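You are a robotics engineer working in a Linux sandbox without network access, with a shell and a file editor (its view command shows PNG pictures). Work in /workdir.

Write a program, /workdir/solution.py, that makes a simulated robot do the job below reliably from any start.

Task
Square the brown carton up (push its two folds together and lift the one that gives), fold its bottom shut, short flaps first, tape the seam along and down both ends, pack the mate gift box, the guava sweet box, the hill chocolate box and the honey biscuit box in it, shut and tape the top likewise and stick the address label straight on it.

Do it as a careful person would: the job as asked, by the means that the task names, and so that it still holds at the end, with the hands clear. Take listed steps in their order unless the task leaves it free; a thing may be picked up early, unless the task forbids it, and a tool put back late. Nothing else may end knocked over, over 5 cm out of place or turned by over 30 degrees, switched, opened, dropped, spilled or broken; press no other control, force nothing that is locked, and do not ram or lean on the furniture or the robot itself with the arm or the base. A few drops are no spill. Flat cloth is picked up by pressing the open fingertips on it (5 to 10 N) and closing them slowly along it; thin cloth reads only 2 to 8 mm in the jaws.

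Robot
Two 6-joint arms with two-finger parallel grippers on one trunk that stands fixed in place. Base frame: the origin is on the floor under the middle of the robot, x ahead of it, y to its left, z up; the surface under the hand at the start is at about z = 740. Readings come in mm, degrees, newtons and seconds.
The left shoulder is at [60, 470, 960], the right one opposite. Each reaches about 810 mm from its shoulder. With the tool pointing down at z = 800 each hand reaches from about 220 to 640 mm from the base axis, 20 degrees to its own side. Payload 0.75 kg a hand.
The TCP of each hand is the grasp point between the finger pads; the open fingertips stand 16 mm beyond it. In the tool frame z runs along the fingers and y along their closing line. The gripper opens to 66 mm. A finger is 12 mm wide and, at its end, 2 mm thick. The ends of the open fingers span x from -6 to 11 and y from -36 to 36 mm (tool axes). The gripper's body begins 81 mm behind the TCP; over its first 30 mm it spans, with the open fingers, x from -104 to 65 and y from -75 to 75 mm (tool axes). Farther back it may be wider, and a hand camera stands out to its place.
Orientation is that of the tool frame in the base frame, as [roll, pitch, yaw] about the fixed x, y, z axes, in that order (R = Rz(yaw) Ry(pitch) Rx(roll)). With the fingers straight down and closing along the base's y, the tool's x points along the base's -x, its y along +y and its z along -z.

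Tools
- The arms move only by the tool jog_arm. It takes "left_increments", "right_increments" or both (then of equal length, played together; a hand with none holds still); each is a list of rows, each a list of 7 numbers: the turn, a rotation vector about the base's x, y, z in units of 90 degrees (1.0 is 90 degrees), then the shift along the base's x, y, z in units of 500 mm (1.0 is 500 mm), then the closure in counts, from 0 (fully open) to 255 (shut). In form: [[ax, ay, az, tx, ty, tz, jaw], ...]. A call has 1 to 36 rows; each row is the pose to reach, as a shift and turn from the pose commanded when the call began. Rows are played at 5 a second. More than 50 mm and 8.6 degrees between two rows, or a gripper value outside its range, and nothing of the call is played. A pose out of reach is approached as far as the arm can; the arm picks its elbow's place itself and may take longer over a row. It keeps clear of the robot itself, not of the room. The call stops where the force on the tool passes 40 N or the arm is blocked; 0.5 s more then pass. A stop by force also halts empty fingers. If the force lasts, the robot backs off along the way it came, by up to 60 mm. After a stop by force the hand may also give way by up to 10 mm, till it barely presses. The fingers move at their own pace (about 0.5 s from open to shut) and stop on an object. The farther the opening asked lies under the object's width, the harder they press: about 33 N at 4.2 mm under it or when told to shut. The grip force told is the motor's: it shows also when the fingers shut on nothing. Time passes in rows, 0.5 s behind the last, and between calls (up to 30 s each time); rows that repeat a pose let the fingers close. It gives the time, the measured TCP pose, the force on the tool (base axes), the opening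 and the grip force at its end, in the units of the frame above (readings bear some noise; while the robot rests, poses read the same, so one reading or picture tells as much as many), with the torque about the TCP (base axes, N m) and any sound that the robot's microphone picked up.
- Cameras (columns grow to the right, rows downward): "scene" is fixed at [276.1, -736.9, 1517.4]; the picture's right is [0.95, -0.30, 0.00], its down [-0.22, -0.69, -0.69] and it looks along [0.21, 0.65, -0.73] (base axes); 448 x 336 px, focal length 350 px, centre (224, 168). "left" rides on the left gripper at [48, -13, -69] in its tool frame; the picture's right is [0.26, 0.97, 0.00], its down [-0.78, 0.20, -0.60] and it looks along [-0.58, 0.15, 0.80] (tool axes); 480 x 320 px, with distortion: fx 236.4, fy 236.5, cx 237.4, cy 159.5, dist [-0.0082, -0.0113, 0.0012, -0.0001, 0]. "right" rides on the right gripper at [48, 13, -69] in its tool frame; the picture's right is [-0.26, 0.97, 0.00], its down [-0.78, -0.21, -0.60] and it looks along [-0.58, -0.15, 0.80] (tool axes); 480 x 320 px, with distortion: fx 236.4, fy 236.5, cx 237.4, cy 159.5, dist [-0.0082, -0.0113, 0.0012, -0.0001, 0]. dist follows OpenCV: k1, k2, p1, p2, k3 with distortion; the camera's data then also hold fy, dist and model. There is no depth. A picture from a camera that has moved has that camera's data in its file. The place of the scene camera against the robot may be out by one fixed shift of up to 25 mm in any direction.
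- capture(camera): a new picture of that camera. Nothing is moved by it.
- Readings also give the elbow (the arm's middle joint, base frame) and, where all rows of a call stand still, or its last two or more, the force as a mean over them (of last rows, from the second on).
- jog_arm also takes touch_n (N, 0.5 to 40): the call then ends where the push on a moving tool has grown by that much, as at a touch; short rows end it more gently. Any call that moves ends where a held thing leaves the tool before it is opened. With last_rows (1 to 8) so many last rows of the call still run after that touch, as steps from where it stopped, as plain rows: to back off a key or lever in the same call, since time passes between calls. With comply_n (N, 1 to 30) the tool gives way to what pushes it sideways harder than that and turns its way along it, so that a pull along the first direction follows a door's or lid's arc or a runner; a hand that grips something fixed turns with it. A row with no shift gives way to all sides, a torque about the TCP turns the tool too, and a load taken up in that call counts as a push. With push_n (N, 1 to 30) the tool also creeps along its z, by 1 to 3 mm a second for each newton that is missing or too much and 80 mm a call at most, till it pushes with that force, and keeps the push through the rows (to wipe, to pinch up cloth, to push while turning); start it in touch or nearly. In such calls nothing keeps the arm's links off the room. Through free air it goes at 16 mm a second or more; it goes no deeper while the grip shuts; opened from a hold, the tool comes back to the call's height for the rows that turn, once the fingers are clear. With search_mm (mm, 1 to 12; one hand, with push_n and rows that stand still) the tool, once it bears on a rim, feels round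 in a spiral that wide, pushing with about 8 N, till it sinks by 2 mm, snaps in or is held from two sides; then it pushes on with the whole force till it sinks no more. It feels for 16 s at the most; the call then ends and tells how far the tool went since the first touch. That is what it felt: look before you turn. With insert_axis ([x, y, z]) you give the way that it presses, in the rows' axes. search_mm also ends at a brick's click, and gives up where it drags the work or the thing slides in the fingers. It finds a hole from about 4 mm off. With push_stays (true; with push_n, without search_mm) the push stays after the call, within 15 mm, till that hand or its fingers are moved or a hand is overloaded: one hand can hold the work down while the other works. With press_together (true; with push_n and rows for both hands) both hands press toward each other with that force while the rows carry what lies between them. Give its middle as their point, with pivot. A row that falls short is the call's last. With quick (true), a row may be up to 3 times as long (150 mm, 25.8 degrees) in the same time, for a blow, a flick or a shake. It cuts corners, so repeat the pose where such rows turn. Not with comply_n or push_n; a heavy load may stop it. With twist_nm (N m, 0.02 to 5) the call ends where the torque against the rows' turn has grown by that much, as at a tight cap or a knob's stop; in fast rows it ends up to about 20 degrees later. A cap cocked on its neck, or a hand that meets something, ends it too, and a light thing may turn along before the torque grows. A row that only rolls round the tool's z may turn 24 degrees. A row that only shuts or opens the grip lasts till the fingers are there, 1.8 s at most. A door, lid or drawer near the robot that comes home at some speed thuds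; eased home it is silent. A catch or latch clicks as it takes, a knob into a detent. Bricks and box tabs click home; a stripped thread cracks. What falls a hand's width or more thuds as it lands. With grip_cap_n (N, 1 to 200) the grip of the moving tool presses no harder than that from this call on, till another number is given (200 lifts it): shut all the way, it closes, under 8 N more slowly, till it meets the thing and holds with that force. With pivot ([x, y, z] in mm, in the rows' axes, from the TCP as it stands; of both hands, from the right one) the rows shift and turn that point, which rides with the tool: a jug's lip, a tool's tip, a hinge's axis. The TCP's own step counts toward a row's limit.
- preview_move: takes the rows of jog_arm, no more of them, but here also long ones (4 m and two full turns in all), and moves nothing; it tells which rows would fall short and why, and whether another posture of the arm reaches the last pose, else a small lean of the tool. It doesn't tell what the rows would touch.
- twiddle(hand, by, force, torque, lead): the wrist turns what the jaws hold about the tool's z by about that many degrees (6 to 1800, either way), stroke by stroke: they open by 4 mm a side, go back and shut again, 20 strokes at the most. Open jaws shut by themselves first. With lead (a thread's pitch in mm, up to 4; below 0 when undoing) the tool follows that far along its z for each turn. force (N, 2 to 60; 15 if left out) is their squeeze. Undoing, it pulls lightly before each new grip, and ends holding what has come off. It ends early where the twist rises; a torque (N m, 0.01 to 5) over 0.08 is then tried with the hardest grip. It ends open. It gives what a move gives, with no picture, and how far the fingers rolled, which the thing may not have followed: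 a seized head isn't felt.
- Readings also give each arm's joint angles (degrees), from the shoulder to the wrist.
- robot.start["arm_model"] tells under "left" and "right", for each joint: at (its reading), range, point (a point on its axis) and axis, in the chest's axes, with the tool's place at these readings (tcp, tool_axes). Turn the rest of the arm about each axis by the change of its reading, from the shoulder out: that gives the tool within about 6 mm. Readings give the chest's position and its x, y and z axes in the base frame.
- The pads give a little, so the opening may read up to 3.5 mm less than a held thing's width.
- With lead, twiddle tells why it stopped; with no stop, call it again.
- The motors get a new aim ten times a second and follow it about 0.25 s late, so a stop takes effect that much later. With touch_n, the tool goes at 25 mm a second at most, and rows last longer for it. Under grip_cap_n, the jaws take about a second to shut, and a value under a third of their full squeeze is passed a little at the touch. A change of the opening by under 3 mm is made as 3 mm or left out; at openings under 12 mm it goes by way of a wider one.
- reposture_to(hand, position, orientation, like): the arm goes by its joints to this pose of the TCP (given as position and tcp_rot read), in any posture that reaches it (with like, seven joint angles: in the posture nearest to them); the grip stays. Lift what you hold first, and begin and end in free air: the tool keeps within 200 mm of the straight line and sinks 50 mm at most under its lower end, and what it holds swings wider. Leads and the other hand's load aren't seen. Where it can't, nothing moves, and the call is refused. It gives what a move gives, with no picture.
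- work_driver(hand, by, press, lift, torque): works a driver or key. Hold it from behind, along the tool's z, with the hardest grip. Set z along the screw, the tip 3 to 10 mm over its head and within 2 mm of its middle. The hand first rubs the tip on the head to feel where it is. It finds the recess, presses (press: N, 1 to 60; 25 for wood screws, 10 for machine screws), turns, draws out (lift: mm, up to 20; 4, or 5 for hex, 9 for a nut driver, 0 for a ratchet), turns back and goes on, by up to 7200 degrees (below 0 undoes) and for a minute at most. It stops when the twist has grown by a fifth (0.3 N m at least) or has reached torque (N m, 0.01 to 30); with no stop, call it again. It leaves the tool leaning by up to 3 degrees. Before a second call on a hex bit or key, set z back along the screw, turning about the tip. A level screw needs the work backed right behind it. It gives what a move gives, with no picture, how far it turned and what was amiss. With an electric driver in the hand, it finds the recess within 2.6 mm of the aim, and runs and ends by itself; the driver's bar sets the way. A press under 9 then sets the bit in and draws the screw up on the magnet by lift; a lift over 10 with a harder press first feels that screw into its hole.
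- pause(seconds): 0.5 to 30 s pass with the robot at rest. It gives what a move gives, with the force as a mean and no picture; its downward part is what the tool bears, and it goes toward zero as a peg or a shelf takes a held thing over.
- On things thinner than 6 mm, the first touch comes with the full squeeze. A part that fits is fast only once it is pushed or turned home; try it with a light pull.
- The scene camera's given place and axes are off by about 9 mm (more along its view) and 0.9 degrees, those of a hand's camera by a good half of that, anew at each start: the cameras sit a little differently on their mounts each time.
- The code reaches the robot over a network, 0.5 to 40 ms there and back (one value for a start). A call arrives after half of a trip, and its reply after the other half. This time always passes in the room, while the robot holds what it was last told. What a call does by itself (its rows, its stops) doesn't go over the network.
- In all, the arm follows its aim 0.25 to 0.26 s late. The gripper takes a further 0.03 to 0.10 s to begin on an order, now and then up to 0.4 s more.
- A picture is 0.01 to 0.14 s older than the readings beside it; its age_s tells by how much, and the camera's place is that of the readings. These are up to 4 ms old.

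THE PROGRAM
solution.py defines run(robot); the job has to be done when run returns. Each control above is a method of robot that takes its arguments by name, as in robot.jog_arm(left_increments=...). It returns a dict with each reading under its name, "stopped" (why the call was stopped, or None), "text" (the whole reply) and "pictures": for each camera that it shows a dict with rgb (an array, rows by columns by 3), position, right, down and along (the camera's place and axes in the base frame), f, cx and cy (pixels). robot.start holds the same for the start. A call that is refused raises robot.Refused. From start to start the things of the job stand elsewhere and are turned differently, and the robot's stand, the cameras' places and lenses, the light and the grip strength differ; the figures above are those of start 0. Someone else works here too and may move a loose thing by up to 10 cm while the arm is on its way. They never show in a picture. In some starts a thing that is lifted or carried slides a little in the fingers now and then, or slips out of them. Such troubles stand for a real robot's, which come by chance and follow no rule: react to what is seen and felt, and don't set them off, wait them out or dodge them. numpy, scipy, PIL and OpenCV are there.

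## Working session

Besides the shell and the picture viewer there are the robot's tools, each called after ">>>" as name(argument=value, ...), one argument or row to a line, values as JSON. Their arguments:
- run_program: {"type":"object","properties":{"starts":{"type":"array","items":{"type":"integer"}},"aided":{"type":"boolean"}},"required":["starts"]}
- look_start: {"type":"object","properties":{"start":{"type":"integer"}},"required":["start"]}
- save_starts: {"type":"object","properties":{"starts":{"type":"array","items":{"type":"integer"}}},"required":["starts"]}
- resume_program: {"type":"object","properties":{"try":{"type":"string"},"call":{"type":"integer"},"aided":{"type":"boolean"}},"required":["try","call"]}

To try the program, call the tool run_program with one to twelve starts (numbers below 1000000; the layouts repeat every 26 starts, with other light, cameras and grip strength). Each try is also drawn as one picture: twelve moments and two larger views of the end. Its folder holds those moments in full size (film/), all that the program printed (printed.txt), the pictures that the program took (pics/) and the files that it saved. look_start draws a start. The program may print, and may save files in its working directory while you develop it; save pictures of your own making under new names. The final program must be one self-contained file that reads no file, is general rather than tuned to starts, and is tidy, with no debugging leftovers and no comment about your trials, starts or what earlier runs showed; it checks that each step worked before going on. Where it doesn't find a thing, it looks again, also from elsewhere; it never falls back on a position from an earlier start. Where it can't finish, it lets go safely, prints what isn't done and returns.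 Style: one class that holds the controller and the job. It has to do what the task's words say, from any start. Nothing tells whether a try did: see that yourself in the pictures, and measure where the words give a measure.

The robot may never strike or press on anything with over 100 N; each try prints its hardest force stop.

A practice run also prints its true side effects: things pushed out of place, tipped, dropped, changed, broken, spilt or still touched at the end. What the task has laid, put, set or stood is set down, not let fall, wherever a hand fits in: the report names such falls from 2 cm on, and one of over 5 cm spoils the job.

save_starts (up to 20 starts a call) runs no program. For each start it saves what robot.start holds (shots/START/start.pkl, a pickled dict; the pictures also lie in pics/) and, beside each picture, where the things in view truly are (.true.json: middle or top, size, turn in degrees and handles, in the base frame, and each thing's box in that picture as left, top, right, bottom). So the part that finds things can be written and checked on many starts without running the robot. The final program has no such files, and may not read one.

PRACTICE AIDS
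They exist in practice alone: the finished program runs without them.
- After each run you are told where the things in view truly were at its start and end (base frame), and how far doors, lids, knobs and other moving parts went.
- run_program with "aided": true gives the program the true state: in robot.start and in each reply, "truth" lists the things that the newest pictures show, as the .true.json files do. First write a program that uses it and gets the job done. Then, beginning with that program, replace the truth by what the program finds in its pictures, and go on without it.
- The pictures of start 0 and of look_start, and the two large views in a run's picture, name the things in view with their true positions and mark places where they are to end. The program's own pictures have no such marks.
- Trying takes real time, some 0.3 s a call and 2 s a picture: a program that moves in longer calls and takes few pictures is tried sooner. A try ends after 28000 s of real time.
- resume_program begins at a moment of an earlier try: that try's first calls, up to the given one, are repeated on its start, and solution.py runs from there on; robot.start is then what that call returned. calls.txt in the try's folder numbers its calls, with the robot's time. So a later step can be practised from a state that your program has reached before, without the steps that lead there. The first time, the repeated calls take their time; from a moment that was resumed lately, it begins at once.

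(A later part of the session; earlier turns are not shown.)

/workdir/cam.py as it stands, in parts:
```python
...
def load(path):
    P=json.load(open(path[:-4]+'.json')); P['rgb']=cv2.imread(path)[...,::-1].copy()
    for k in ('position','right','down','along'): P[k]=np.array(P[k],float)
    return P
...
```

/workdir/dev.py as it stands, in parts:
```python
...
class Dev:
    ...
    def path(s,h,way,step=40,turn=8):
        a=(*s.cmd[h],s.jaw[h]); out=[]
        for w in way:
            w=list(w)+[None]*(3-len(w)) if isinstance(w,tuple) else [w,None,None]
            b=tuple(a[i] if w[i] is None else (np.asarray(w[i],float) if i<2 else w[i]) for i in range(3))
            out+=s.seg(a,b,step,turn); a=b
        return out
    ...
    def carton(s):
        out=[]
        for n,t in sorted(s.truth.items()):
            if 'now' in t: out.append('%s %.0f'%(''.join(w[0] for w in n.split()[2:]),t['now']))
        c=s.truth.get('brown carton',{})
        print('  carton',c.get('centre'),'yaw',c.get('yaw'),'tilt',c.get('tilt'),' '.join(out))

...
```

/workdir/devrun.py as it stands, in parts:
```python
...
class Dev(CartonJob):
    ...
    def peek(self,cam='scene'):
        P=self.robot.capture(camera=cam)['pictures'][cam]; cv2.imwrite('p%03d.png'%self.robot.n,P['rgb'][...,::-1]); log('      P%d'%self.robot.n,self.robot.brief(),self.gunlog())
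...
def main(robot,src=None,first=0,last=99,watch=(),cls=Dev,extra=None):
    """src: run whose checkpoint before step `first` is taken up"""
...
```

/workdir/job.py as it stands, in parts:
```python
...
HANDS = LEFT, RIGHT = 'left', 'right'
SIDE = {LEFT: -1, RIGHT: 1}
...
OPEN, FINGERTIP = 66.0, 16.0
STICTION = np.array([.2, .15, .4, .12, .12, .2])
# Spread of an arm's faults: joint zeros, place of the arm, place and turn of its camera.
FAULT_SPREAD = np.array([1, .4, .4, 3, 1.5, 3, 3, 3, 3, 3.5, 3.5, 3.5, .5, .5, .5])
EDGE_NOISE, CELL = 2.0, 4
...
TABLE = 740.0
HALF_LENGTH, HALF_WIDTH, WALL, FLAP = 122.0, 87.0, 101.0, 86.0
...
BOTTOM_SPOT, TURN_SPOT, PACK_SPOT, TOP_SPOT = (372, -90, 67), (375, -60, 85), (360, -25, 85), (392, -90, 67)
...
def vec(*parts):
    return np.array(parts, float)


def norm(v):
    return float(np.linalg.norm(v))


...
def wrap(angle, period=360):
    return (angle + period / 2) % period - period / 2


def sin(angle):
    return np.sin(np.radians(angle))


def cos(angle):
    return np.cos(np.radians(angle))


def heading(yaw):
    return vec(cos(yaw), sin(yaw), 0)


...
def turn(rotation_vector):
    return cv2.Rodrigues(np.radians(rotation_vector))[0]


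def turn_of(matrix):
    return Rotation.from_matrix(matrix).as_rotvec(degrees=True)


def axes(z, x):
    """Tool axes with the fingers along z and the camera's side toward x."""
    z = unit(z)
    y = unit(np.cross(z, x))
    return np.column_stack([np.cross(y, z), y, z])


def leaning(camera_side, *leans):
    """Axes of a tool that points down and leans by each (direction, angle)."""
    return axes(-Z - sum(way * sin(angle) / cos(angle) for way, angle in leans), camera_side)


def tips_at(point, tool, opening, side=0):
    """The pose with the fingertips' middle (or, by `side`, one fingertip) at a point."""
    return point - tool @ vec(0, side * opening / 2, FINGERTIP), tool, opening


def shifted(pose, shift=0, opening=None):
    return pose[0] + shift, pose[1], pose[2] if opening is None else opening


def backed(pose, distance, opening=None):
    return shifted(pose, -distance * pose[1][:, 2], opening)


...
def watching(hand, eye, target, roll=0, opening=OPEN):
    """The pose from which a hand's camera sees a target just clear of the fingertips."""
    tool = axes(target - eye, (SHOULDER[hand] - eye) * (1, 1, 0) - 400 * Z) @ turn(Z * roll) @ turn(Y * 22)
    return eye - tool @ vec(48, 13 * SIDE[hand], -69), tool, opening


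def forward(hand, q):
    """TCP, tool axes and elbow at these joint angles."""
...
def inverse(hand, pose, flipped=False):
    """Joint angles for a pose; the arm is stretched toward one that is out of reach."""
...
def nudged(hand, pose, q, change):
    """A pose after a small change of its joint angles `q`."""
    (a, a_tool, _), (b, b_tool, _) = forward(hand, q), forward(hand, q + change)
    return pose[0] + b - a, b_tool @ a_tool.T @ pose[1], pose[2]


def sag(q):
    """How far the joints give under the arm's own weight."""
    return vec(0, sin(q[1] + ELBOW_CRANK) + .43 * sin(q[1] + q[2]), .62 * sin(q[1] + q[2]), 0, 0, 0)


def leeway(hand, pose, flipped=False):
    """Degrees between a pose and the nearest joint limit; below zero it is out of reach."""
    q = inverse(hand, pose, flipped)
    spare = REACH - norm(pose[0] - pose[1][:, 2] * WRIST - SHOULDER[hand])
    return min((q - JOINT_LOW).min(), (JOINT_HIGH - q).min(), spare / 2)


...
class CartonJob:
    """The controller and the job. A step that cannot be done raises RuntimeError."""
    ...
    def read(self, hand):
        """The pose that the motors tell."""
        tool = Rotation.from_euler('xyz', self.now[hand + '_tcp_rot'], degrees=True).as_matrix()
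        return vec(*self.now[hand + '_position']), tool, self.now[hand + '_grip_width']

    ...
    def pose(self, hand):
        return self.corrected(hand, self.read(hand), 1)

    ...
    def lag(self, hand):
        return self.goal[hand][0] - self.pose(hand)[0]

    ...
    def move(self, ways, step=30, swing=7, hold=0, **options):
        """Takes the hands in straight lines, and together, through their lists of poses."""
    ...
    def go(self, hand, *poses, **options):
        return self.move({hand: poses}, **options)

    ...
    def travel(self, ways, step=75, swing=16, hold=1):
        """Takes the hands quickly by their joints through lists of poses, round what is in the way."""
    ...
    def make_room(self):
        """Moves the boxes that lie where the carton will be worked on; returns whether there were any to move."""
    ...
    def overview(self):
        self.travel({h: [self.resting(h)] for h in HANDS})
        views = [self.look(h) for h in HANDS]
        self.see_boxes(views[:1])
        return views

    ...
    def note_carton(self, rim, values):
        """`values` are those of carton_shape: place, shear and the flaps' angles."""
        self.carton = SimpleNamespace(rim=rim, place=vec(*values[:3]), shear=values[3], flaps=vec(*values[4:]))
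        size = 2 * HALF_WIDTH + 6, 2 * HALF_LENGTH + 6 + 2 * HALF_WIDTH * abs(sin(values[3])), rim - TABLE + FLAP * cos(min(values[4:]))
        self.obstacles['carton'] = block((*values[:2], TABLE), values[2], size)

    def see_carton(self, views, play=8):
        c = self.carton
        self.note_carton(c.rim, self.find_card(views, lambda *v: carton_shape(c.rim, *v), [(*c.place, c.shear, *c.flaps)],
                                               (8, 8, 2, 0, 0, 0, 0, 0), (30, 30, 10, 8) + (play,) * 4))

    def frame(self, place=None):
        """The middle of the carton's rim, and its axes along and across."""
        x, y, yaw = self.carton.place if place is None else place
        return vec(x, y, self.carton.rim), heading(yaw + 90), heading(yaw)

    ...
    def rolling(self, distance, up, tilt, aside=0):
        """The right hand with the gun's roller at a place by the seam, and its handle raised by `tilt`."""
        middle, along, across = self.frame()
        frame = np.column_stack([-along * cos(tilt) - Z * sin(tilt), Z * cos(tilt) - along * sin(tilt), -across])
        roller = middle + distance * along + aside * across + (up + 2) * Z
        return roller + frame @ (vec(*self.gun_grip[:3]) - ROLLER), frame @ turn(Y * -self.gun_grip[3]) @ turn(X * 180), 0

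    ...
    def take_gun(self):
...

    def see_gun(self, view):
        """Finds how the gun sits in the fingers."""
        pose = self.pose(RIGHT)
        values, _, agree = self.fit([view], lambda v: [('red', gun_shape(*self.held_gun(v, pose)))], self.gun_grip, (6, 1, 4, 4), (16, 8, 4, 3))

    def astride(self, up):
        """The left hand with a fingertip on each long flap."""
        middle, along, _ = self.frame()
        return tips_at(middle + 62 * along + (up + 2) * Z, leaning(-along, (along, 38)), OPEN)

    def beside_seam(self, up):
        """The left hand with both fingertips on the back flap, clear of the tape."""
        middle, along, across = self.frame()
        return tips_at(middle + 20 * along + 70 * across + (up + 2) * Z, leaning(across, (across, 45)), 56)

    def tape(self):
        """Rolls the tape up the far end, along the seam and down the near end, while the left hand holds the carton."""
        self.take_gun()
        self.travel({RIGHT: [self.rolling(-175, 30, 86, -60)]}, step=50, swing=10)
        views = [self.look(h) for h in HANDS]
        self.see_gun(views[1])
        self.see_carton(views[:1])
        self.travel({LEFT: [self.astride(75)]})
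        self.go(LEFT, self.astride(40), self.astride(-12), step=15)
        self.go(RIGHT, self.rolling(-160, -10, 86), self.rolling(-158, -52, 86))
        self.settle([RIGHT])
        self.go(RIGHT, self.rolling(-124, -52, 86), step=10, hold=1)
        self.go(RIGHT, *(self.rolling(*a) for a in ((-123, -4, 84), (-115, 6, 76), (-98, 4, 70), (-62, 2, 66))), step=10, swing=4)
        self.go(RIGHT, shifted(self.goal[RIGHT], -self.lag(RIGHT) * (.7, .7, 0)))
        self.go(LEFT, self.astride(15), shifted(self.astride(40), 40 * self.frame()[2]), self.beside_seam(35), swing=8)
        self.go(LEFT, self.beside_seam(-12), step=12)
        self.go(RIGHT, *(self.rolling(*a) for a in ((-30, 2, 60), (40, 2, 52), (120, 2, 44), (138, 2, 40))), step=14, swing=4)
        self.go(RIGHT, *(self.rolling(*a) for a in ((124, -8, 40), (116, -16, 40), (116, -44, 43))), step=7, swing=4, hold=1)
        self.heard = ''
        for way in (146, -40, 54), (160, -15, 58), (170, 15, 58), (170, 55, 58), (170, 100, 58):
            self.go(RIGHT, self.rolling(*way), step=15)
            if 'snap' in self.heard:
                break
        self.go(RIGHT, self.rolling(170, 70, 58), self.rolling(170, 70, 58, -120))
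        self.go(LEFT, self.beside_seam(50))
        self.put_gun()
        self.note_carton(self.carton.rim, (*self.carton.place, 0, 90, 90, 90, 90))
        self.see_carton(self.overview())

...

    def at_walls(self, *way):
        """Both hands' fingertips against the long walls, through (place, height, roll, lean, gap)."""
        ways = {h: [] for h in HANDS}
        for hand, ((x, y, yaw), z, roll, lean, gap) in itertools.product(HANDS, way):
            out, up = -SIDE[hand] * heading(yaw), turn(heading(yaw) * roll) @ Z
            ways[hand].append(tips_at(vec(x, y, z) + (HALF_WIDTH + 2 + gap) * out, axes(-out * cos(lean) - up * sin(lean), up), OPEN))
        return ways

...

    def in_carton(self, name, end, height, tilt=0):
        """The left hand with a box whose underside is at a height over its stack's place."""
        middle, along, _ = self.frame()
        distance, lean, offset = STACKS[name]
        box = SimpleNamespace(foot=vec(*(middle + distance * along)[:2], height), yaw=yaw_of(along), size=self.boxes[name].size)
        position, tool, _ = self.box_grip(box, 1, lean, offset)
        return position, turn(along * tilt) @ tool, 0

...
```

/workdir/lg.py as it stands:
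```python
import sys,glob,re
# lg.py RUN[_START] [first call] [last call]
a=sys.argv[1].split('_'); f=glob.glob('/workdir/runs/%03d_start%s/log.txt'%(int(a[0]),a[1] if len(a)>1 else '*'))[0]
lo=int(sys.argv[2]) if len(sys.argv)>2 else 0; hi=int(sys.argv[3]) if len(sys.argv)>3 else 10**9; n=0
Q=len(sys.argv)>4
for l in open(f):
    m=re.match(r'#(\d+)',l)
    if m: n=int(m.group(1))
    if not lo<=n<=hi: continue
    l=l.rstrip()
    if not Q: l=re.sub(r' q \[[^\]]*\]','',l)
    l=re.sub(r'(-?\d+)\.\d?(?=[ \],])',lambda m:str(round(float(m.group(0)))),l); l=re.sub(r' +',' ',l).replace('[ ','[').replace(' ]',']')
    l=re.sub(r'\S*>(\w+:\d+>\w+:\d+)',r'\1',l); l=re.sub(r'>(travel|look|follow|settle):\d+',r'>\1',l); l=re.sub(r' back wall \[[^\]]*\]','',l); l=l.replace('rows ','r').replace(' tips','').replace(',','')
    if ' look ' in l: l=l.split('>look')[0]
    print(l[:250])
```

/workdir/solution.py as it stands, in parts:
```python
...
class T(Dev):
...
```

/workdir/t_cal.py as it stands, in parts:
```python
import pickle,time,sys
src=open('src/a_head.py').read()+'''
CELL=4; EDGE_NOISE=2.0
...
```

View /workdir/view/a.png

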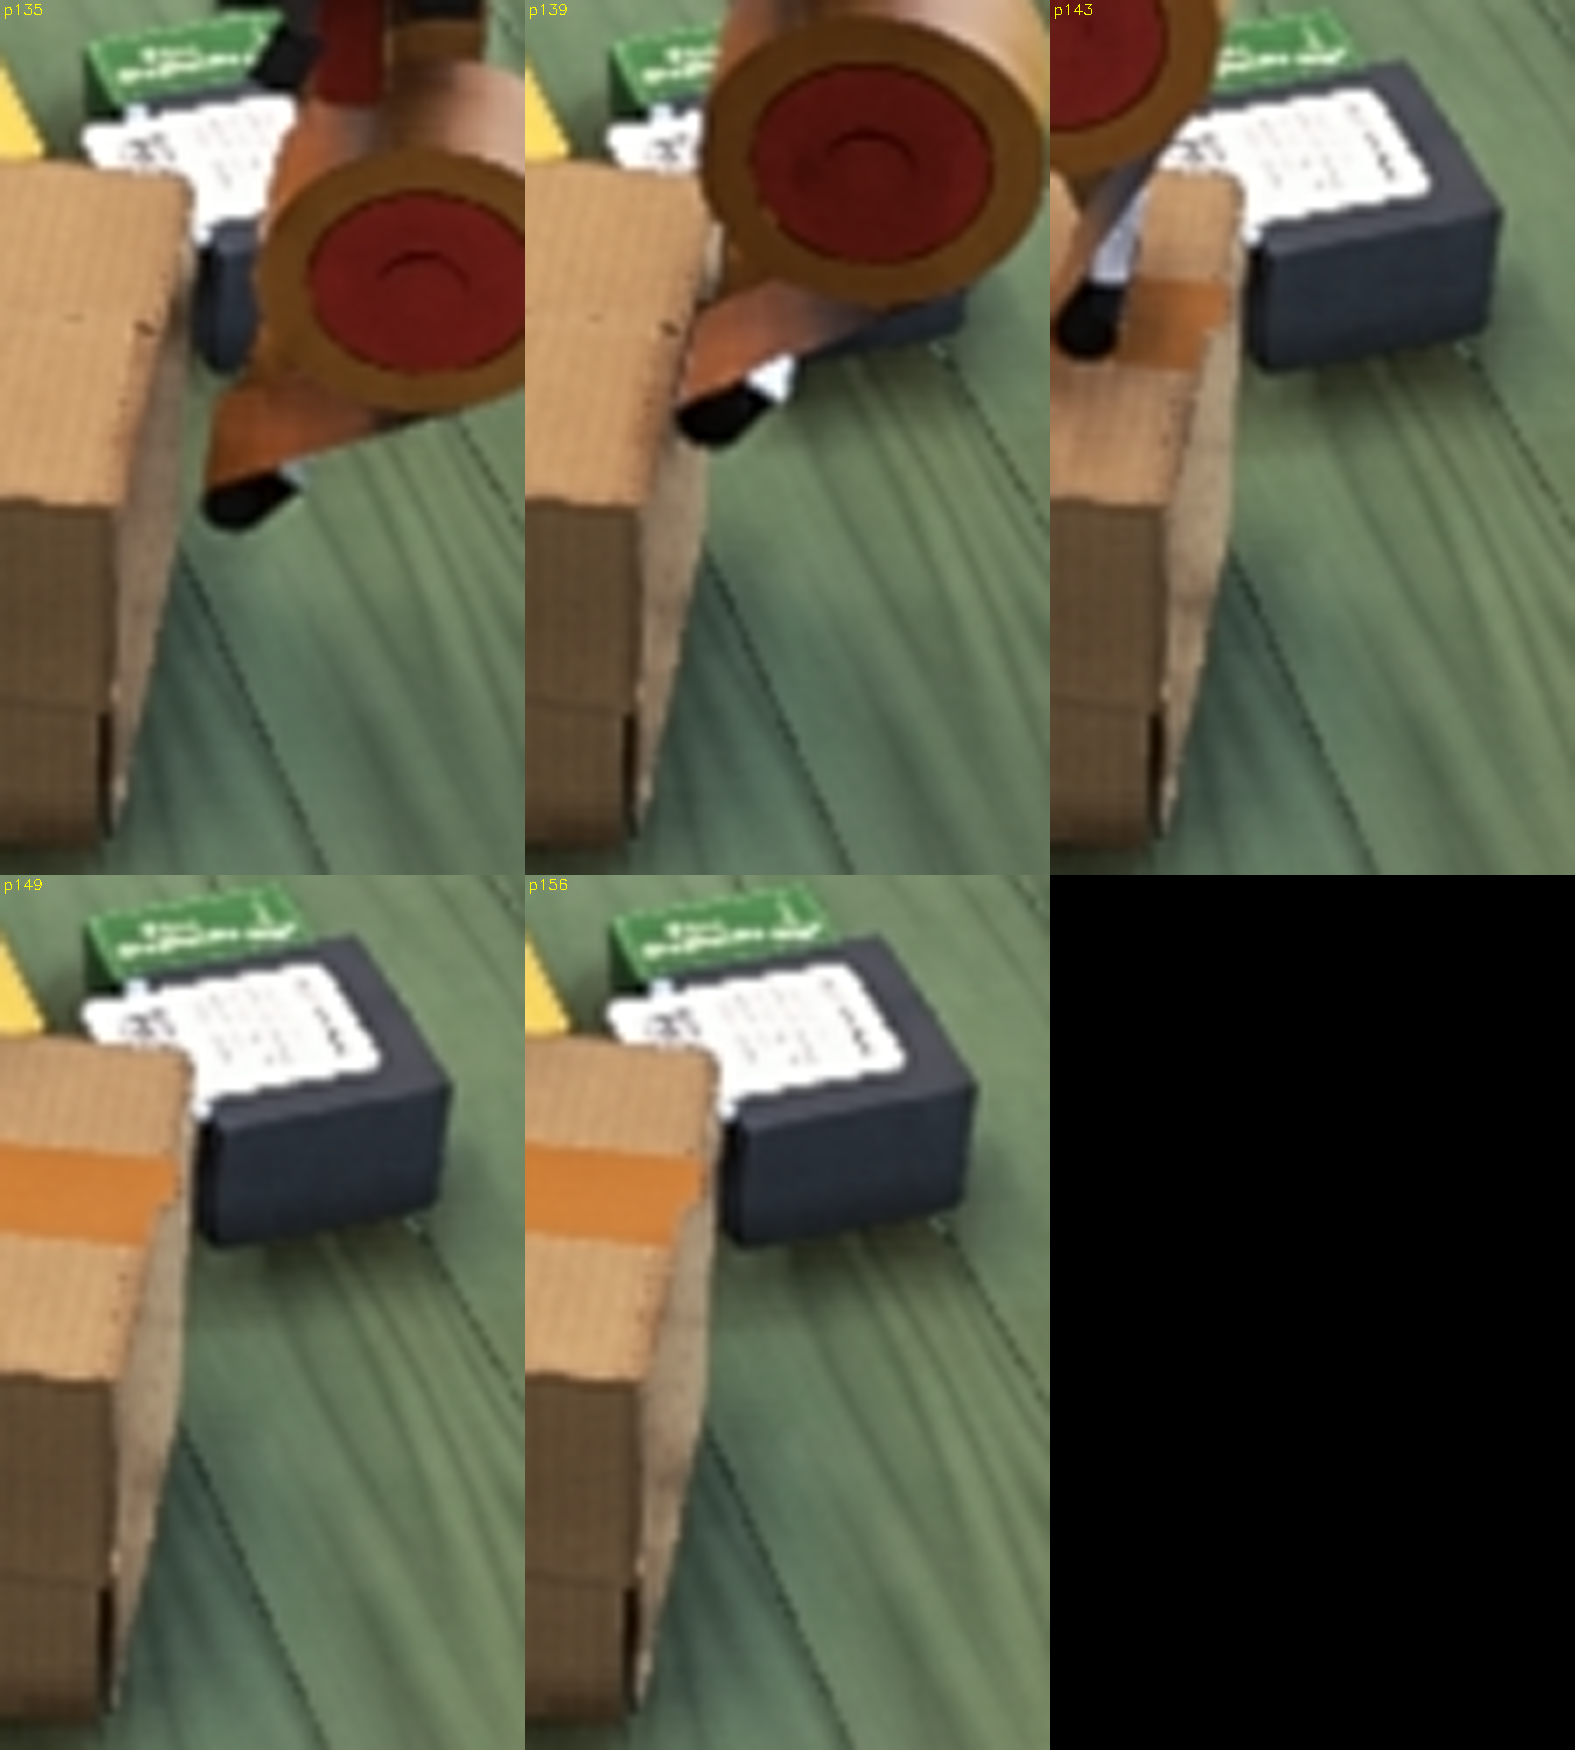

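```bash
cd /workdir; cat stiff.py; cat > stiff2.py <<'E'
import pickle,glob,numpy as np,job
from job import *
np.set_printoptions(precision=2,suppress=True,linewidth=200)
def jac(h,q):
    a,A,_=forward(h,q); J=[]
    for d in np.eye(6)*.01:
        b,B,_=forward(h,q+d); J.append(np.r_[(b-a)/1000,np.radians(turn_of(B@A.T))]/np.radians(.01))
    return np.array(J)
R=[]
for f in glob.glob('runs/*/rec.pkl'):
    fh=open(f,'rb')
    while 1:
        try: h,n,c,q,F,M,stop=pickle.load(fh)
        except Exception: break
        if stop: continue
        qc=inverse(h,c,q[4]<0); d=wrap(q-qc-sag(qc)); tau=jac(h,q)@np.r_[F,M]
        R.append(np.r_[d,tau]); print(h[0],n,d,tau)
R=np.array(R)
for k in range(6):
    A=np.c_[R[:,6+k],np.ones(len(R))]; s=np.linalg.lstsq(A,R[:,k],rcond=None)[0]; print(k,s,np.std(A@s-R[:,k]),np.std(R[:,k]))
E
python3 stiff2.py; python3 lg.py 084 160 185 q
```

```text
import re,glob,sys
from job import *
np.set_printoptions(precision=2,suppress=True,linewidth=200)
rows=[]
N=r'\[([^\]]*)\]'
for f in glob.glob('runs/0[0-7]*/printed.txt'):
    for l in open(f):
        m=re.search(r' ([lr]) p '+N+' e '+N+' '+N+' F '+N+r' w (\S+) q '+N,l)
        if m:
            v=[np.array(m.group(k).split(),float) for k in (2,3,4,5,7)]
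            if len(v[4])==6: rows.append((LEFT if m.group(1)=='l' else RIGHT,*v,float(m.group(6))))
print(len(rows))
def jac(h,q):
    p,R,_=forward(h,q); return np.array([np.r_[(forward(h,q+d*.01)[0]-p)/.01,turn_of(forward(h,q+d*.01)[1]@R.T)/.01] for d in np.eye(6)]).T
D,T=[],[]
for h,p,e,er,F,q,w in rows:
    if abs(q[4])<20 or norm(F)>40 or norm(F)<12 or norm(e)>70: continue
    J=jac(h,q); dq=np.linalg.solve(J,np.r_[e,er])-sag(q); R=forward(h,q)[1]
    M=np.cross(R[:,2]*16,F)
    tau=(J[:3].T@F*57.3+J[3:].T@M)/1000
    D.append(dq);T.append(tau)
D,T=np.array(D),np.array(T); print(len(D))
for i in range(6):
    c=(D[:,i]@T[:,i])/(T[:,i]@T[:,i]+1e-9)
    for _ in range(10):
        w=1/(1+((D[:,i]-c*T[:,i])/.4)**2); c=(w*D[:,i]@T[:,i])/(w*T[:,i]@T[:,i]+1e-9)
    print(i,'deg/Nm %.3f'%c,'Nm/rad %.0f'%(57.3/c),'res %.2f'%np.median(abs(D[:,i]-c*T[:,i])),'spread %.2f'%np.median(abs(D[:,i])))
r 124 [ 0.24 -0.11 -0.54 -0.05  0.24 -0.44] [ 0.08 -1.01 -1.03  0.16 -0.03 -0.08]
r 126 [ 0.02 -0.39 -0.32 -0.05  0.51 -0.22] [ 0.34 -1.34 -1.17  0.23  0.46  0.01]
r 127 [-0.08 -0.29  0.32 -0.45 -0.01  0.14] [ 0.59 -0.75  0.66 -0.12  0.49  0.03]
r 128 [-0.08 -0.19  0.22 -0.25  0.09 -0.26] [ 0.24  0.15  1.02 -0.27 -0.05 -0.04]
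r 129 [-0.08  1.46  0.64  0.32 -0.18 -1.14] [ 0.08  3.29  2.14 -0.6  -0.57 -0.09]
r 130 [ 0.02  1.18  0.93 -0.67 -0.3  -0.13] [-0.35  3.06  2.54 -0.87 -0.13 -0.07]
r 131 [ 0.05  0.15  0.71 -0.59  0.25  0.61] [ 0.43  3.36  4.66 -0.55  2.53  0.16]
l 132 [-0.17 -0.59  0.75  0.43 -0.06  0.17] [-1.19  0.2   1.47  0.04  1.3   0.07]
l 133 [ 0.13 -1.82 -0.82 -0.65 -0.28 -0.28] [ 0.94 -7.2  -4.65 -0.91 -0.74 -0.  ]
r 134 [-0.08  1.49 -0.27 -0.76  0.88  0.63] [-1.16  2.05 -1.06 -0.13 -1.73  0.12]
r 136 [-1.19  1.55  0.17 -1.2  -0.19 -0.7 ] [-2.87  2.47 -1.46 -1.07 -2.37 -0.31]
r 137 [-1.36  1.62  0.99 -0.84 -0.15 -0.77] [-1.51  3.86  2.28 -1.15  0.   -0.28]
r 138 [-1.36  1.71  1.22 -0.87 -0.44 -0.75] [-1.65  4.77  2.86 -1.2   0.08 -0.28]
r 140 [-1.51  1.42 -0.28 -0.7   0.18 -0.87] [-1.95  1.25 -1.59 -0.89 -1.75 -0.27]
r 141 [-2.1   1.32 -0.2  -0.92 -0.03 -1.36] [-2.61  0.89 -2.21 -1.53 -1.86 -0.47]
r 142 [-0.26  0.83 -0.93 -0.13  0.35 -0.61] [-0.16 -0.48 -2.6  -0.71 -1.56 -0.21]
r 144 [ 0.22  0.34 -0.31 -0.54  0.49 -0.01] [ 0.4   0.02  0.25 -0.19  0.2  -0.19]
l 145 [ 0.27 -0.5  -0.34 -0.85 -0.14 -0.68] [-0.3  -1.22 -1.04  0.19 -0.27 -0.13]
l 146 [ 0.27 -1.97 -0.91  1.14  0.02  0.7 ] [ 0.53 -7.48 -4.57  2.15  0.15  0.3 ]
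r 147 [-0.24 -0.14 -0.14  0.13  0.47 -0.94] [-0.94 -0.82  0.99 -0.32  1.15 -0.28]
r 148 [-0.26 -0.22  0.22 -0.1   0.29 -0.6 ] [-1.3   0.71  1.97  0.23  1.22 -0.33]
r 150 [-0.05 -0.22  0.79  1.26 -0.23  0.45] [-1.98  1.49  2.88  1.5   1.35  0.14]
r 151 [-0.29 -0.38  0.75  1.73 -0.54  0.09] [-1.42  1.48  2.55  1.52  1.13  0.17]
r 152 [ 0.95  1.59 -0.25  1.56 -0.11  0.6 ] [ 3.11  2.53 -1.    0.95 -2.54  0.34]
r 153 [ 1.65  1.56 -0.55  1.78 -0.21  0.62] [ 4.    2.49 -1.41  1.05 -2.93  0.46]
r 154 [ 1.55 -0.35 -0.15  1.65 -0.46  0.84] [ 1.94  0.19 -0.71  1.01 -0.96  0.53]
r 155 [ 1.55 -0.36 -0.1   1.61 -0.59  0.81] [ 2.11  0.3  -0.84  0.95 -1.18  0.49]
r 157 [ 1.3   1.59 -0.41  0.9  -0.32  1.5 ] [ 3.26  2.78 -0.96  1.1  -2.64  0.56]
r 158 [0.5  1.91 0.2  0.73 0.52 0.51] [ 0.59  3.    1.8   1.22 -0.35  0.26]
r 159 [0.31 1.74 0.55 0.62 0.3  0.67] [ 0.41  3.96  2.5   1.3  -0.25  0.21]
r 160 [-0.15  1.57  0.64  0.65  0.07  0.41] [0.11 3.72 2.76 1.27 0.01 0.21]
r 161 [-0.29  1.55  0.83  0.54  0.09  0.49] [-0.36  3.69  2.54  1.01 -0.    0.2 ]
r 162 [-0.19  0.09  0.49  0.82  0.27  0.48] [-0.98  2.    3.44  1.08  1.65  0.19]
r 163 [-0.19  0.41  0.01  0.85  0.71  0.47] [-1.2   2.2   3.2   0.98  1.76  0.26]
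r 164 [ 0.05  1.37 -0.35  0.94  0.15  0.12] [ 0.87  1.87 -0.63  0.45 -1.7   0.12]
l 165 [ 0.07  0.63  1.1  -0.35 -0.73 -0.6 ] [ 0.09  1.7   1.08 -0.4   0.08 -0.08]
l 166 [-0.11  0.82 -0.47 -0.34  0.31 -0.65] [-0.62  0.12 -1.65 -0.07 -0.91 -0.12]
0 [0.45 0.01] 0.38465573379755824 0.7880573674347394
1 [0.33 0.2 ] 0.5572471237013353 1.0105152534679496
2 [0.22 0.02] 0.3113800507344278 0.5861971801755156
3 [0.8  0.04] 0.45489737041307277 0.8690134676894313
4 [0.05 0.05] 0.35897519974728714 0.3657656835410649
5 [ 2.36 -0.12] 0.2551658891341724 0.6633257578179488
#161 t208 tape:1293 r3 | r [152 22 1165] lag [3 -2 -6] F [1 -9 -9] w 22 q [96 10 68 -43 78 22]
 P162 front [408 -14 876] 155 90 bbf 89 bw 92 fbf 89 ftf 0 lbf 90 lw 88 rbf 90 rtf -0 rw 88
#163 t209 tape:1293 r4 | r [152 22 1211] lag [3 -2 -7] F [1 -10 -10] w 22 q [96 14 54 -42 86 14]
 P164 front [408 -14 876] 155 90 bbf 89 bw 92 fbf 89 ftf 0 lbf 90 lw 88 rbf 90 rtf -0 rw 88
#165 t211 tape:1296 r7 | r [102 -86 1182] lag [3 -4 -8] F [0 8 -1] w 22 q [108 -8 87 -46 86 30]
 P166 front [408 -14 876] 155 90 bbf 89 bw 92 fbf 89 ftf 0 lbf 90 lw 88 rbf 90 rtf -0 rw 88
#167 t212 tape:1297 r3 | l [381 -15 975] lag [-2 -2 4] F [1 -1 -4] w 56 q [42 34 64 45 70 -82]
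 P168 front [409 -13 876] 155 90 bbf 89 bw 92 fbf 89 ftf 1 lbf 90 lw 88 rbf 90 rtf -0 rw 88
#169 t220 put_gun:1250>travel r33 | r [400 -627 920] lag [3 -3 6] F [0 1 0] w 22 q [-40 -4 129 45 40 103]
 T front [409 -13 876] 155 90 bbf 89 bw 92 fbf 89 ftf 1 lbf 90 lw 88 rbf 90 rtf -0 rw 88
#170 t221 tape:1298>put_gun:1251 r4 | r [400 -629 827] lag [4 -1 4] F [0 -1 -1] w 22 q [-40 9 135 69 28 74]
 T front [409 -13 876] 155 90 bbf 89 bw 92 fbf 89 ftf 1 lbf 90 lw 88 rbf 90 rtf -0 rw 88
#171 t223 tape:1298>put_gun:1252 r8 | r [403 -632 756] lag [1 2 0] F [-2 2 5] w 22 q [-40 24 135 99 26 40]
 T front [409 -13 876] 155 90 bbf 89 bw 92 fbf 89 ftf 1 lbf 90 lw 88 rbf 90 rtf -0 rw 88
#172 t224 tape:1298>put_gun:1253 r1 | r [403 -631 755] lag [1 2 1] F [-3 2 3] w 56 q [-40 24 135 99 26 40]
 T front [409 -13 876] 155 90 bbf 89 bw 92 fbf 89 ftf 1 lbf 90 lw 88 rbf 90 rtf -0 rw 88
#173 t226 tape:1298>put_gun:1255 r5 | r [402 -632 864] lag [2 2 2] F [0 0 -4] w 56 q [-40 4 133 58 31 87]
 T front [409 -13 876] 155 90 bbf 89 bw 92 fbf 89 ftf 1 lbf 90 lw 88 rbf 90 rtf -0 rw 88
#174 t229 overview:920>travel r15 | l [327 189 1114] lag [-1 -1 3] F [4 -3 2] w 66 q [33 -2 84 26 88 -27] | r [328 -335 1110] lag [-1 0 2] F [1 0 -3] w 66 q [8 -10 93 28 100 -38]
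 T front [409 -13 876] 155 90 bbf 89 btf 1 bw 92 fbf 89 ftf 1 lbf 90 ltf -0 lw 88 rbf 90 rw 88
#175 look left overview:921
#176 look right overview:921
 fit see_boxes:726>seek_box:712 [300 165 740 90] -> [300 165 740 90] sd [20 20 2 10] agree 0.00
 fit see_boxes:726>seek_box:712 [497 196 740 91] -> [497 200 741 91] sd [1 0 1 1] agree 1.00
 fit see_boxes:726>seek_box:712 [375 255 740 120] -> [375 255 740 120] sd [20 20 2 10] agree 0.00
 fit see_boxes:726>seek_box:712 [615 210 740 0] -> [621 214 740 1] sd [2 1 2 1] agree 1.00
 fit see_carton:1124>find_card:934 [360 -89 66 0 90 90 90 90] -> [370 -88 65 -1 90 90 87 89] sd [1 1 0 0 8 8 2 2] agree 0.70
== step 9 turn it over: call 176 sim 229 wall 447
#177 t233 turn_over:1317>travel r12 | l [433 48 902] lag [0 -1 3] F [-8 4 1] w 66 q [30 43 72 62 74 71] | r [306 -224 902] lag [1 1 3] F [0 -1 2] w 66 q [25 -8 154 115 36 40]
 T front [409 -13 876] 155 90 bbf 89 btf 1 bw 92 fbf 89 ftf 1 lbf 90 lw 88 rbf 90 rw 88
#178 t234 turn_over:1318 r4 | l [417 14 850] lag [0 -2 2] F [-6 4 3] w 66 q [34 48 72 65 67 68] | r [322 -190 850] lag [1 1 2] F [-3 -2 3] w 66 q [31 10 149 136 41 20]
 P179 front [409 -13 876] 155 90 bbf 89 btf 1 bw 92 fbf 89 ftf 1 lbf 90 lw 88 rbf 90 rtf -0 rw 88
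#180 t235 turn_over:1319>settle r1 | l [417 13 852] lag [0 0 0] F [-7 6 2] w 66 q [34 49 71 65 68 68] | r [323 -188 850] lag [0 0 2] F [0 -1 -3] w 66 q [32 10 149 137 40 21]
 T front [409 -13 876] 155 90 bbf 89 btf 1 bw 92 fbf 89 ftf 1 lbf 90 lw 88 rbf 90 rtf -0 rw 88
#181 t236 turn_over:1320 r5 | l [431 3 852] lag [-29 -24 4] F [-3 16 2] w 66 q [34 50 69 65 65 71] | r [337 -165 846] lag [1 10 10] F [-9 -16 3] w 66 q [35 12 143 139 35 22]
 P182 front [416 -1 876] 154 90 bbf 89 btf 0 bw 92 fbf 89 ftf 1 lbf 90 ltf -0 lw 88 rbf 90 rw 88
#184 t246 turn_over:1321 r41 | l [379 29 934] lag [0 0 0] F [-1 0 1] w 66 q [36 25 106 94 50 -130] | r [371 -82 941] lag [0 0 0] F [2 2 0] w 66 q [33 15 122 108 47 -134] ['stopped in row 5 (right hand): the force on the tool passed its limit at 40 N 
 P185 front [476 20 876] 170 90 bbf 90 btf -0 bw 92 fbf 89 ftf 1 lbf 90 rbf 90 rtf -0 rw 88
```

```bash
cd /workdir; cat > t1.py <<'E'
from job import *
np.set_printoptions(precision=1,suppress=True,linewidth=200)
def tip(hand,q): p,tool,_=forward(hand,q); return p+tool[:,2]*FINGERTIP
def J(h,q): return np.array([tip(h,q+d*.1)-tip(h,q) for d in np.eye(6)])*10
for GIVE in vec(.7,.42,.26,.8,.4,2.4),vec(.7,.45,.28,.42,.4,2.4),vec(.7,.45,.28,.8,.8,2.4):
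  for h,q,s in (LEFT,vec(34,50,69,65,65,71),-1),(RIGHT,vec(35,12,143,139,35,22),1):
    j=J(h,q); f=s*heading(65)*16; print(h,j.T@(GIVE*(j@f)*.0573),GIVE*(j@f)*.0573)
class R: start=None
import pickle
n,st=pickle.load(open('runs/084_start0/ck08.pkl','rb')); j=CartonJob.__new__(CartonJob); j.__dict__.update(st)
place=j.carton.place
W=j.at_walls((place, 852, 0, 32, 0),(place, 900, 0, 24, 0), (TURN_SPOT, 955, 0, 12, 0),*((TURN_SPOT, 955, roll, 0, 0) for roll in (-45, -90, -135)), (TURN_SPOT, 955, -180, -12, 0),(PACK_SPOT, 870, -180, -30, 0),(PACK_SPOT, 816, -180, -34, 0))
for h in HANDS:
  for p in W[h]:
    q=inverse(h,p); jj=J(h,q); f=SIDE[h]*heading(85)*16
    print(h,q,'leeway %.0f'%leeway(h,p),jj.T@(GIVE*(jj@f)*.0573))
E
python3 t1.py; grep -n "062" -l -r runs/062*/solution.py; sed -n 1,60p runs/062*/solution.py
```

```text
left [-48.6 -41.9   5.7] [ 6.  -0.1 -0.2  1.2  0.3  0. ]
right [ 1.5 15.4 14. ] [ 1.5 -0.7 -1.4  0.2  0.8  0. ]
left [-48.8 -40.8   4.3] [ 6.  -0.1 -0.2  0.6  0.3  0. ]
right [ 2.  15.9 14.8] [ 1.5 -0.7 -1.5  0.1  0.8  0. ]
left [-49.7 -41.7   6.3] [ 6.  -0.1 -0.2  1.2  0.7  0. ]
right [ 2.  17.6 17.1] [ 1.5 -0.7 -1.5  0.2  1.5  0. ]
left [36.2 48.7 70.6 65.4 66.2 69.2] leeway 21 [-31.3 -31.7  10.7]
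left [34.7 46.  71.3 72.1 71.1 67.8] leeway 24 [-31.9 -30.2   7.9]
left [ 34.1  26.9 105.1 100.9  60.5  48.3] leeway 43 [-29.4 -24.3   5. ]
left [ 33.5  32.6 106.2 112.2  71.6  -7.4] leeway 37 [-29.5 -23.7   2.7]
left [ 33.5  32.6 106.2 112.2  71.6 -52.4] leeway 37 [-29.5 -23.7   2.7]
left [ 33.5  32.6 106.2 112.2  71.6 -97.4] leeway 37 [-29.5 -23.7   2.7]
left [  34.1   26.9  105.1  100.9   60.5 -131.7] leeway 43 [-29.4 -24.3   5. ]
left [  34.2   27.1  110.6   88.2   49.1 -129.1] leeway 43 [-24.6 -25.    9.7]
left [  35.2   33.6  109.6   89.9   45.8 -133.7] leeway 36 [-23.5 -26.5  11.9]
right [ 35.   11.6 145.1 137.6  39.   18.3] leeway 33 [-8.5 21.6 13.5]
right [ 33.2   5.1 147.3 136.   43.9  20.7] leeway 31 [-10.8  19.1  11. ]
right [ 21.   13.3 129.3 103.7  64.8  37.1] leeway 49 [-15.   18.1   4.8]
right [ 20.3  21.1 130.3 112.5  78.2 -18.7] leeway 48 [-15.3  17.5   2.2]
right [ 20.3  21.1 130.3 112.5  78.2 -63.7] leeway 48 [-15.3  17.5   2.2]
right [  20.3   21.1  130.3  112.5   78.2 -108.7] leeway 48 [-15.3  17.5   2.2]
right [  21.    13.3  129.3  103.7   64.8 -142.9] leeway 32 [-15.   18.1   4.8]
right [  31.7   18.8  126.5  101.5   45.1 -139.9] leeway 35 [-13.7  20.4  11.2]
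right [  32.8   26.6  125.3  105.8   42.9 -146.9] leeway 28 [-12.   22.4  13.5]
import sys; sys.path.insert(0,'/workdir')
from dev import *
def run(robot):
    d=Dev(robot,(61,192)); d.lax=1
    d.state('start',pic='a0')
    c,n=A(355,-97,850),Rz(77)@X
    if 'dry' not in os.getcwd():
        c,l,n=standing(d); n=np.cross(l,Z); c=c+850*Z
    print(c,n)
    d.go('right',d.c('right')+Z*100,quiet=True)
    for h in SIDE:
        p,R,_=sq(h,c+Z*60,n,0,25,60); d.repost(h,p,R)
    d.both(*[[sq(h,c,n,0,25,30)] for h in SIDE],step=20,hold=1); d.state('near',pic='a1')
    d.both(*[[sq(h,c,n,0,25,-18)] for h in SIDE],step=8,hold=2); d.state('sq',pic='a2')
    c=A(375,-60,0); n=Rz(85)@X
    for k,(z,phi,tau) in enumerate(((950,0,12),(950,-45,0),(950,-90,0),(950,-135,0),(950,-180,-12),(830,-180,-22),(812,-180,-22))):
        d.both(*[[sq(h,c+Z*z,n,phi,tau,-18)] for h in SIDE],step=15,turn=5,hold=2); d.state('%d'%phi,pic='a%d'%(k+3))
    d.both(*[[sq(h,c+Z*812,n,180,-22,30)] for h in SIDE],step=10); d.state('free',pic='b0')
```

View /workdir/runs/084_start0/film.png

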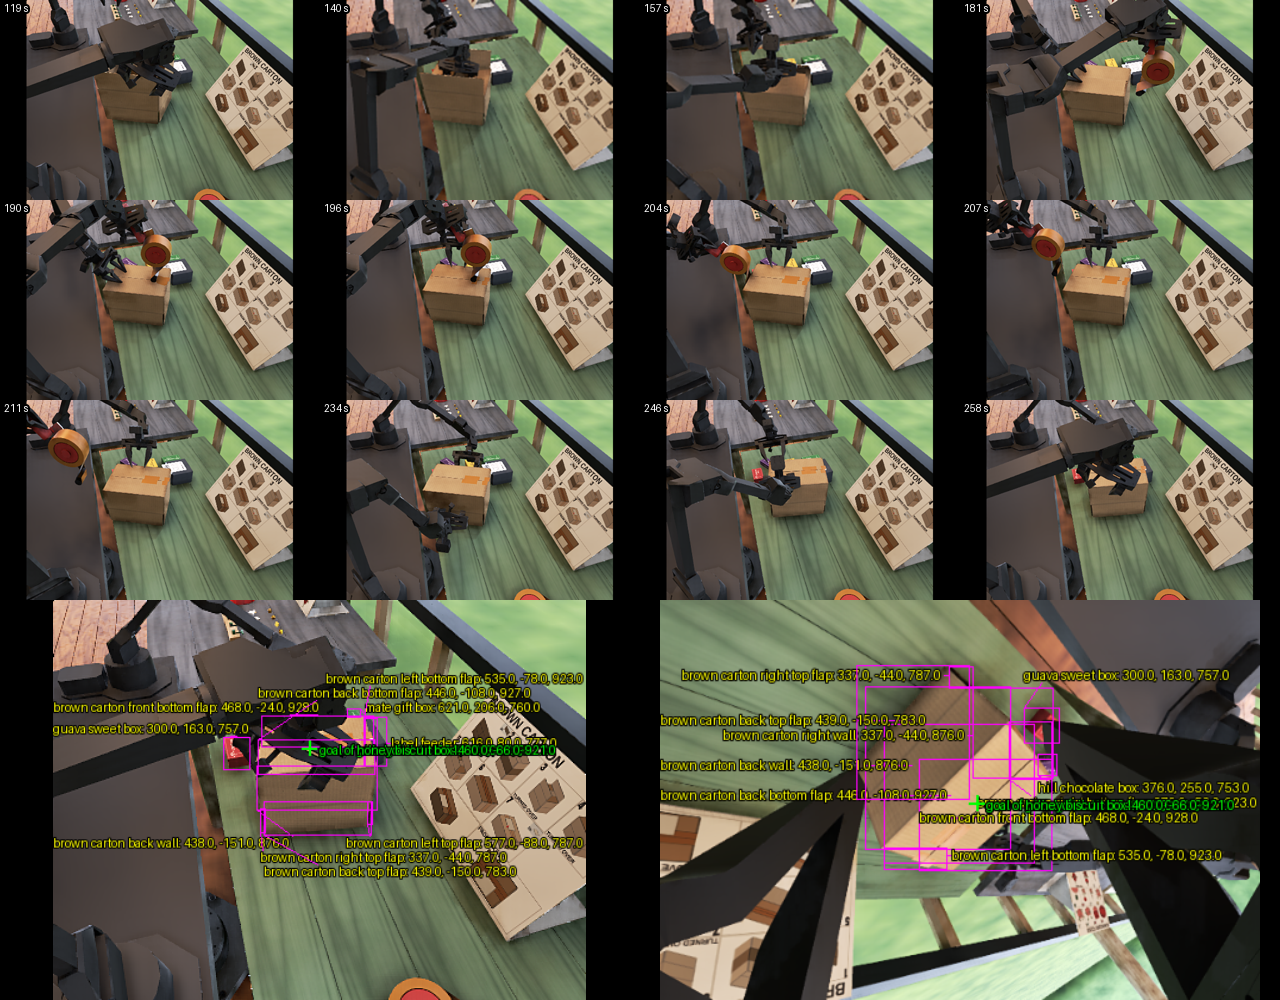

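```bash
cd /workdir; python3 - <<'E'
import re
p='src/a_head.py'; s=open(p).read()
s=s.replace("STICTION = np.array([.2, .15, .4, .12, .12, .2])\n","STICTION = np.array([.2, .15, .4, .12, .12, .2])\nGIVE = np.array([.7, .43, .27, .7, .4, 2.4])  # degrees per N m\n")
s=s.replace('''def leeway(hand''','''def pressing(hand, pose, force):
    """The pose to aim at so that the soft joints put a force on the fingertips at a pose."""
    q = inverse(hand, pose)
    tips = np.array([backed(nudged(hand, pose, q, d), -FINGERTIP)[0] for d in np.eye(6)]) - backed(pose, -FINGERTIP)[0]
    return nudged(hand, pose, q, GIVE * np.degrees(tips @ force) / 1000)


def leeway(hand''')
open(p,'w').write(s)

p='src/g_tape.py'; s=open(p).read()
a=s.index('    def see_gun'); b=s.index('    def astride')
s=s[:a]+s[b:]
a=s.index('    def tape(self)')
s=s[:a]+'''    def roll(self, *way, step=10, **options):
        return self.go(RIGHT, *(self.rolling(*place) for place in way), step=step, swing=4, **options)

    def lay_tape(self):
        """Rolls tape up the far end, along the seam and down the near end, while the left hand holds the carton.

        The roller has to bear on the card all the way, or the tape tears. Returns whether it ran off in one piece."""
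        self.travel({RIGHT: [self.rolling(-175, 30, 86, -60)]}, step=50, swing=10)
        self.travel({LEFT: [self.astride(75)]})
        self.go(LEFT, self.astride(40), self.astride(-12), step=15)
        self.roll((-160, -10, 86), (-158, -45, 86), step=30)
        self.heard = ''
        self.roll((-122, -45, 86), hold=1)
        self.roll((-122, -20, 85), (-121, 6, 82), (-114, 18, 74), (-98, 17, 66), (-70, 8, 58))
        self.go(LEFT, self.astride(15), shifted(self.astride(40), 40 * self.frame()[2]), self.beside_seam(35), swing=8)
        self.go(LEFT, self.beside_seam(-12), step=12)
        self.roll((-30, 7, 54), (40, 6, 48), (108, 6, 38), step=14)
        top = self.lag(RIGHT)[2]
        for edge in range(120, 165, 5):
            self.roll((edge, 6, 34), step=7)
            if self.lag(RIGHT)[2] > top + 5:
                break
        self.roll((edge, 2, 33), (edge - 12, -2, 32), (edge - 22, -6, 32), (edge - 22, -42, 32), step=7)
        whole = 'snap' not in self.heard and self.heard.count('rip') > 4
        self.roll((edge - 22, -42, 42), (edge - 9, -42, 50), (edge + 6, -42, 54), step=7)
        self.roll((165, -30, 58), (175, 0, 58), (175, 70, 58), (175, 70, 58, -100), step=20)
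        self.go(LEFT, self.beside_seam(50))
        return whole and 'snap' in self.heard

    def tape(self):
        self.take_gun()
        taped = any(self.lay_tape() for _ in range(3))
        self.put_gun()
        if not taped:
            raise RuntimeError('the tape does not run off in one piece')
        self.note_carton(self.carton.rim, (*self.carton.place, 0, 90, 90, 90, 90))
        self.see_carton(self.overview())
'''
open(p,'w').write(s)

p='src/h_pack.py'; s=open(p).read()
a=s.index('    def at_walls'); b=s.index('    def in_carton')
s=s[:a]+'''    def at_walls(self, *way, gap=0, squeeze=0):
        """Both hands' fingertips at the long walls, through (place, height, roll, lean)."""
        ways = {h: [] for h in HANDS}
        for hand, ((x, y, yaw), z, roll, lean) in itertools.product(HANDS, way):
            out, up = -SIDE[hand] * heading(yaw), turn(heading(yaw) * roll) @ Z
            point = vec(x, y, z) + (HALF_WIDTH + 3 + 6 * abs(sin(lean)) + gap) * out
            ways[hand].append(pressing(hand, tips_at(point, axes(-out * cos(lean) - up * sin(lean), up), OPEN), -squeeze * out))
        return ways

    def turn_over(self):
        """Squeezes the carton between both hands and rolls it onto its taped bottom."""
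        if self.make_room():
            self.see_carton(self.overview())
        place = self.carton.place
        self.travel(self.at_walls((place, 905, 0, 26), gap=60))
        self.move(self.at_walls((place, 858, 0, 26), gap=16), step=20)
        self.move(self.at_walls((place, 858, 0, 26), squeeze=3), step=12)
        for stage in ((place, 858, 0, 26), (place, 890, 0, 22), (TURN_SPOT, 950, 0, 12), *((TURN_SPOT, 950, roll, 0) for roll in (-45, -90, -135)),
                      (TURN_SPOT, 950, -180, -12), (PACK_SPOT, 840, -180, -24), (PACK_SPOT, 810, -180, -26)):
            stop = self.move(self.at_walls(stage, squeeze=17), step=15, swing=6)
            if stop or norm(self.tips(LEFT) - self.tips(RIGHT)) < 2 * HALF_WIDTH - 15:
                raise RuntimeError('the carton has slipped')
        self.move(self.at_walls((PACK_SPOT, 814, -180, -26), gap=20), step=12)
        self.move(self.at_walls((PACK_SPOT, 900, -180, -34), gap=70))
        self.note_carton(TABLE + WALL + 3, (*PACK_SPOT, 0, 0, 0, 0, 0))
        self.see_carton(self.overview())

'''+s[b:]
open(p,'w').write(s)
E
sh build.sh; python3 mock.py 0 2>&1 | tail -20
cat > solution.py <<'E'
import sys; sys.path.insert(0,'/workdir')
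from devrun import *
class T(Dev):
    def put_gun(self):
        super().put_gun()
        m,a,b=self.frame()
        for e in ((-215,-120,110),(-200,-150,130),(-190,-170,150)):
            p=watching(RIGHT,m+e[0]*a+e[1]*b+e[2]*Z,m-122*a-30*Z)
            if leeway(RIGHT,p)>2: break
        else: p=(m-165*a+60*Z,leaning(-a,(a,10)),OPEN)
        self.travel({RIGHT:[p]}); self.peek('right')
def run(robot): main(robot,src=84,first=8,last=10,cls=T,watch=('turn_over:\\d+$','pack_box:\\d+$'))
E
python3 - <<'E'
import pickle,sys
sys.path.insert(0,'/workdir')
from job import *
n,st=pickle.load(open('/workdir/runs/084_start0/ck08.pkl','rb')); j=CartonJob.__new__(CartonJob); j.__dict__.update(st)
m,a,b=j.frame()
for e in ((-215,-120,110),(-200,-150,130),(-190,-170,150)):
    p=watching(RIGHT,m+e[0]*a+e[1]*b+e[2]*Z,m-122*a-30*Z); print(leeway(RIGHT,p),p[0])
p=(m-165*a+60*Z,leaning(-a,(a,10)),OPEN); print(leeway(RIGHT,p),p[0],inverse(RIGHT,p))
E
```

```text
start 0
    [(270, 315, 75, True), (326, 167, 131, True), (375, 255, 120, True), (497, 194, -89, True)]
    flat [381. -15. -90.] 2
   trap_short_flaps:1198 hands 0 left part [ -4.  78. -74.] right part [ -22.   78. -105.] left at [285. -66. 941.]
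   tape:1306>take_gun:1242 right gun -4 [ 414. -615.  811.]
   tape:1306>take_gun:1244 right gun -27 [ 415. -616.  783.]
   tape:1306>take_gun:1246 right gun -26 [ 418. -618.  771.]
   tape:1306>take_gun:1247 right gun -27 [ 417. -617.  788.]
   tape:1308>put_gun:1260 right table -40 [ 418. -618.  771.]
   tape:1308>put_gun:1261 right table -40 [ 418. -618.  771.]
  FAILED tape the bottom RuntimeError('the tape does not run off in one piece') 
   t 270 calls 145 pics 25 findthi 8+1; makeroo 20+0; placepla 0+0; squareup 35+2; standup 19+0; foldfla 14+0; trapfla 13+0; foldfla 12+0
-2.495459487032008 [ 522.60207062 -223.18801585  981.68295874]
13.945721803598303 [ 507.41470475 -245.68433238 1002.68273619]
21.84402125160301 [ 495.74862706 -261.94842196 1022.47626469]
3.3629359386097235 [ 519.22509387 -157.30323427  987.        ] [  37.42406477   40.59030372   42.72606279   -8.86147918   91.99651226
 -118.22618314]
```

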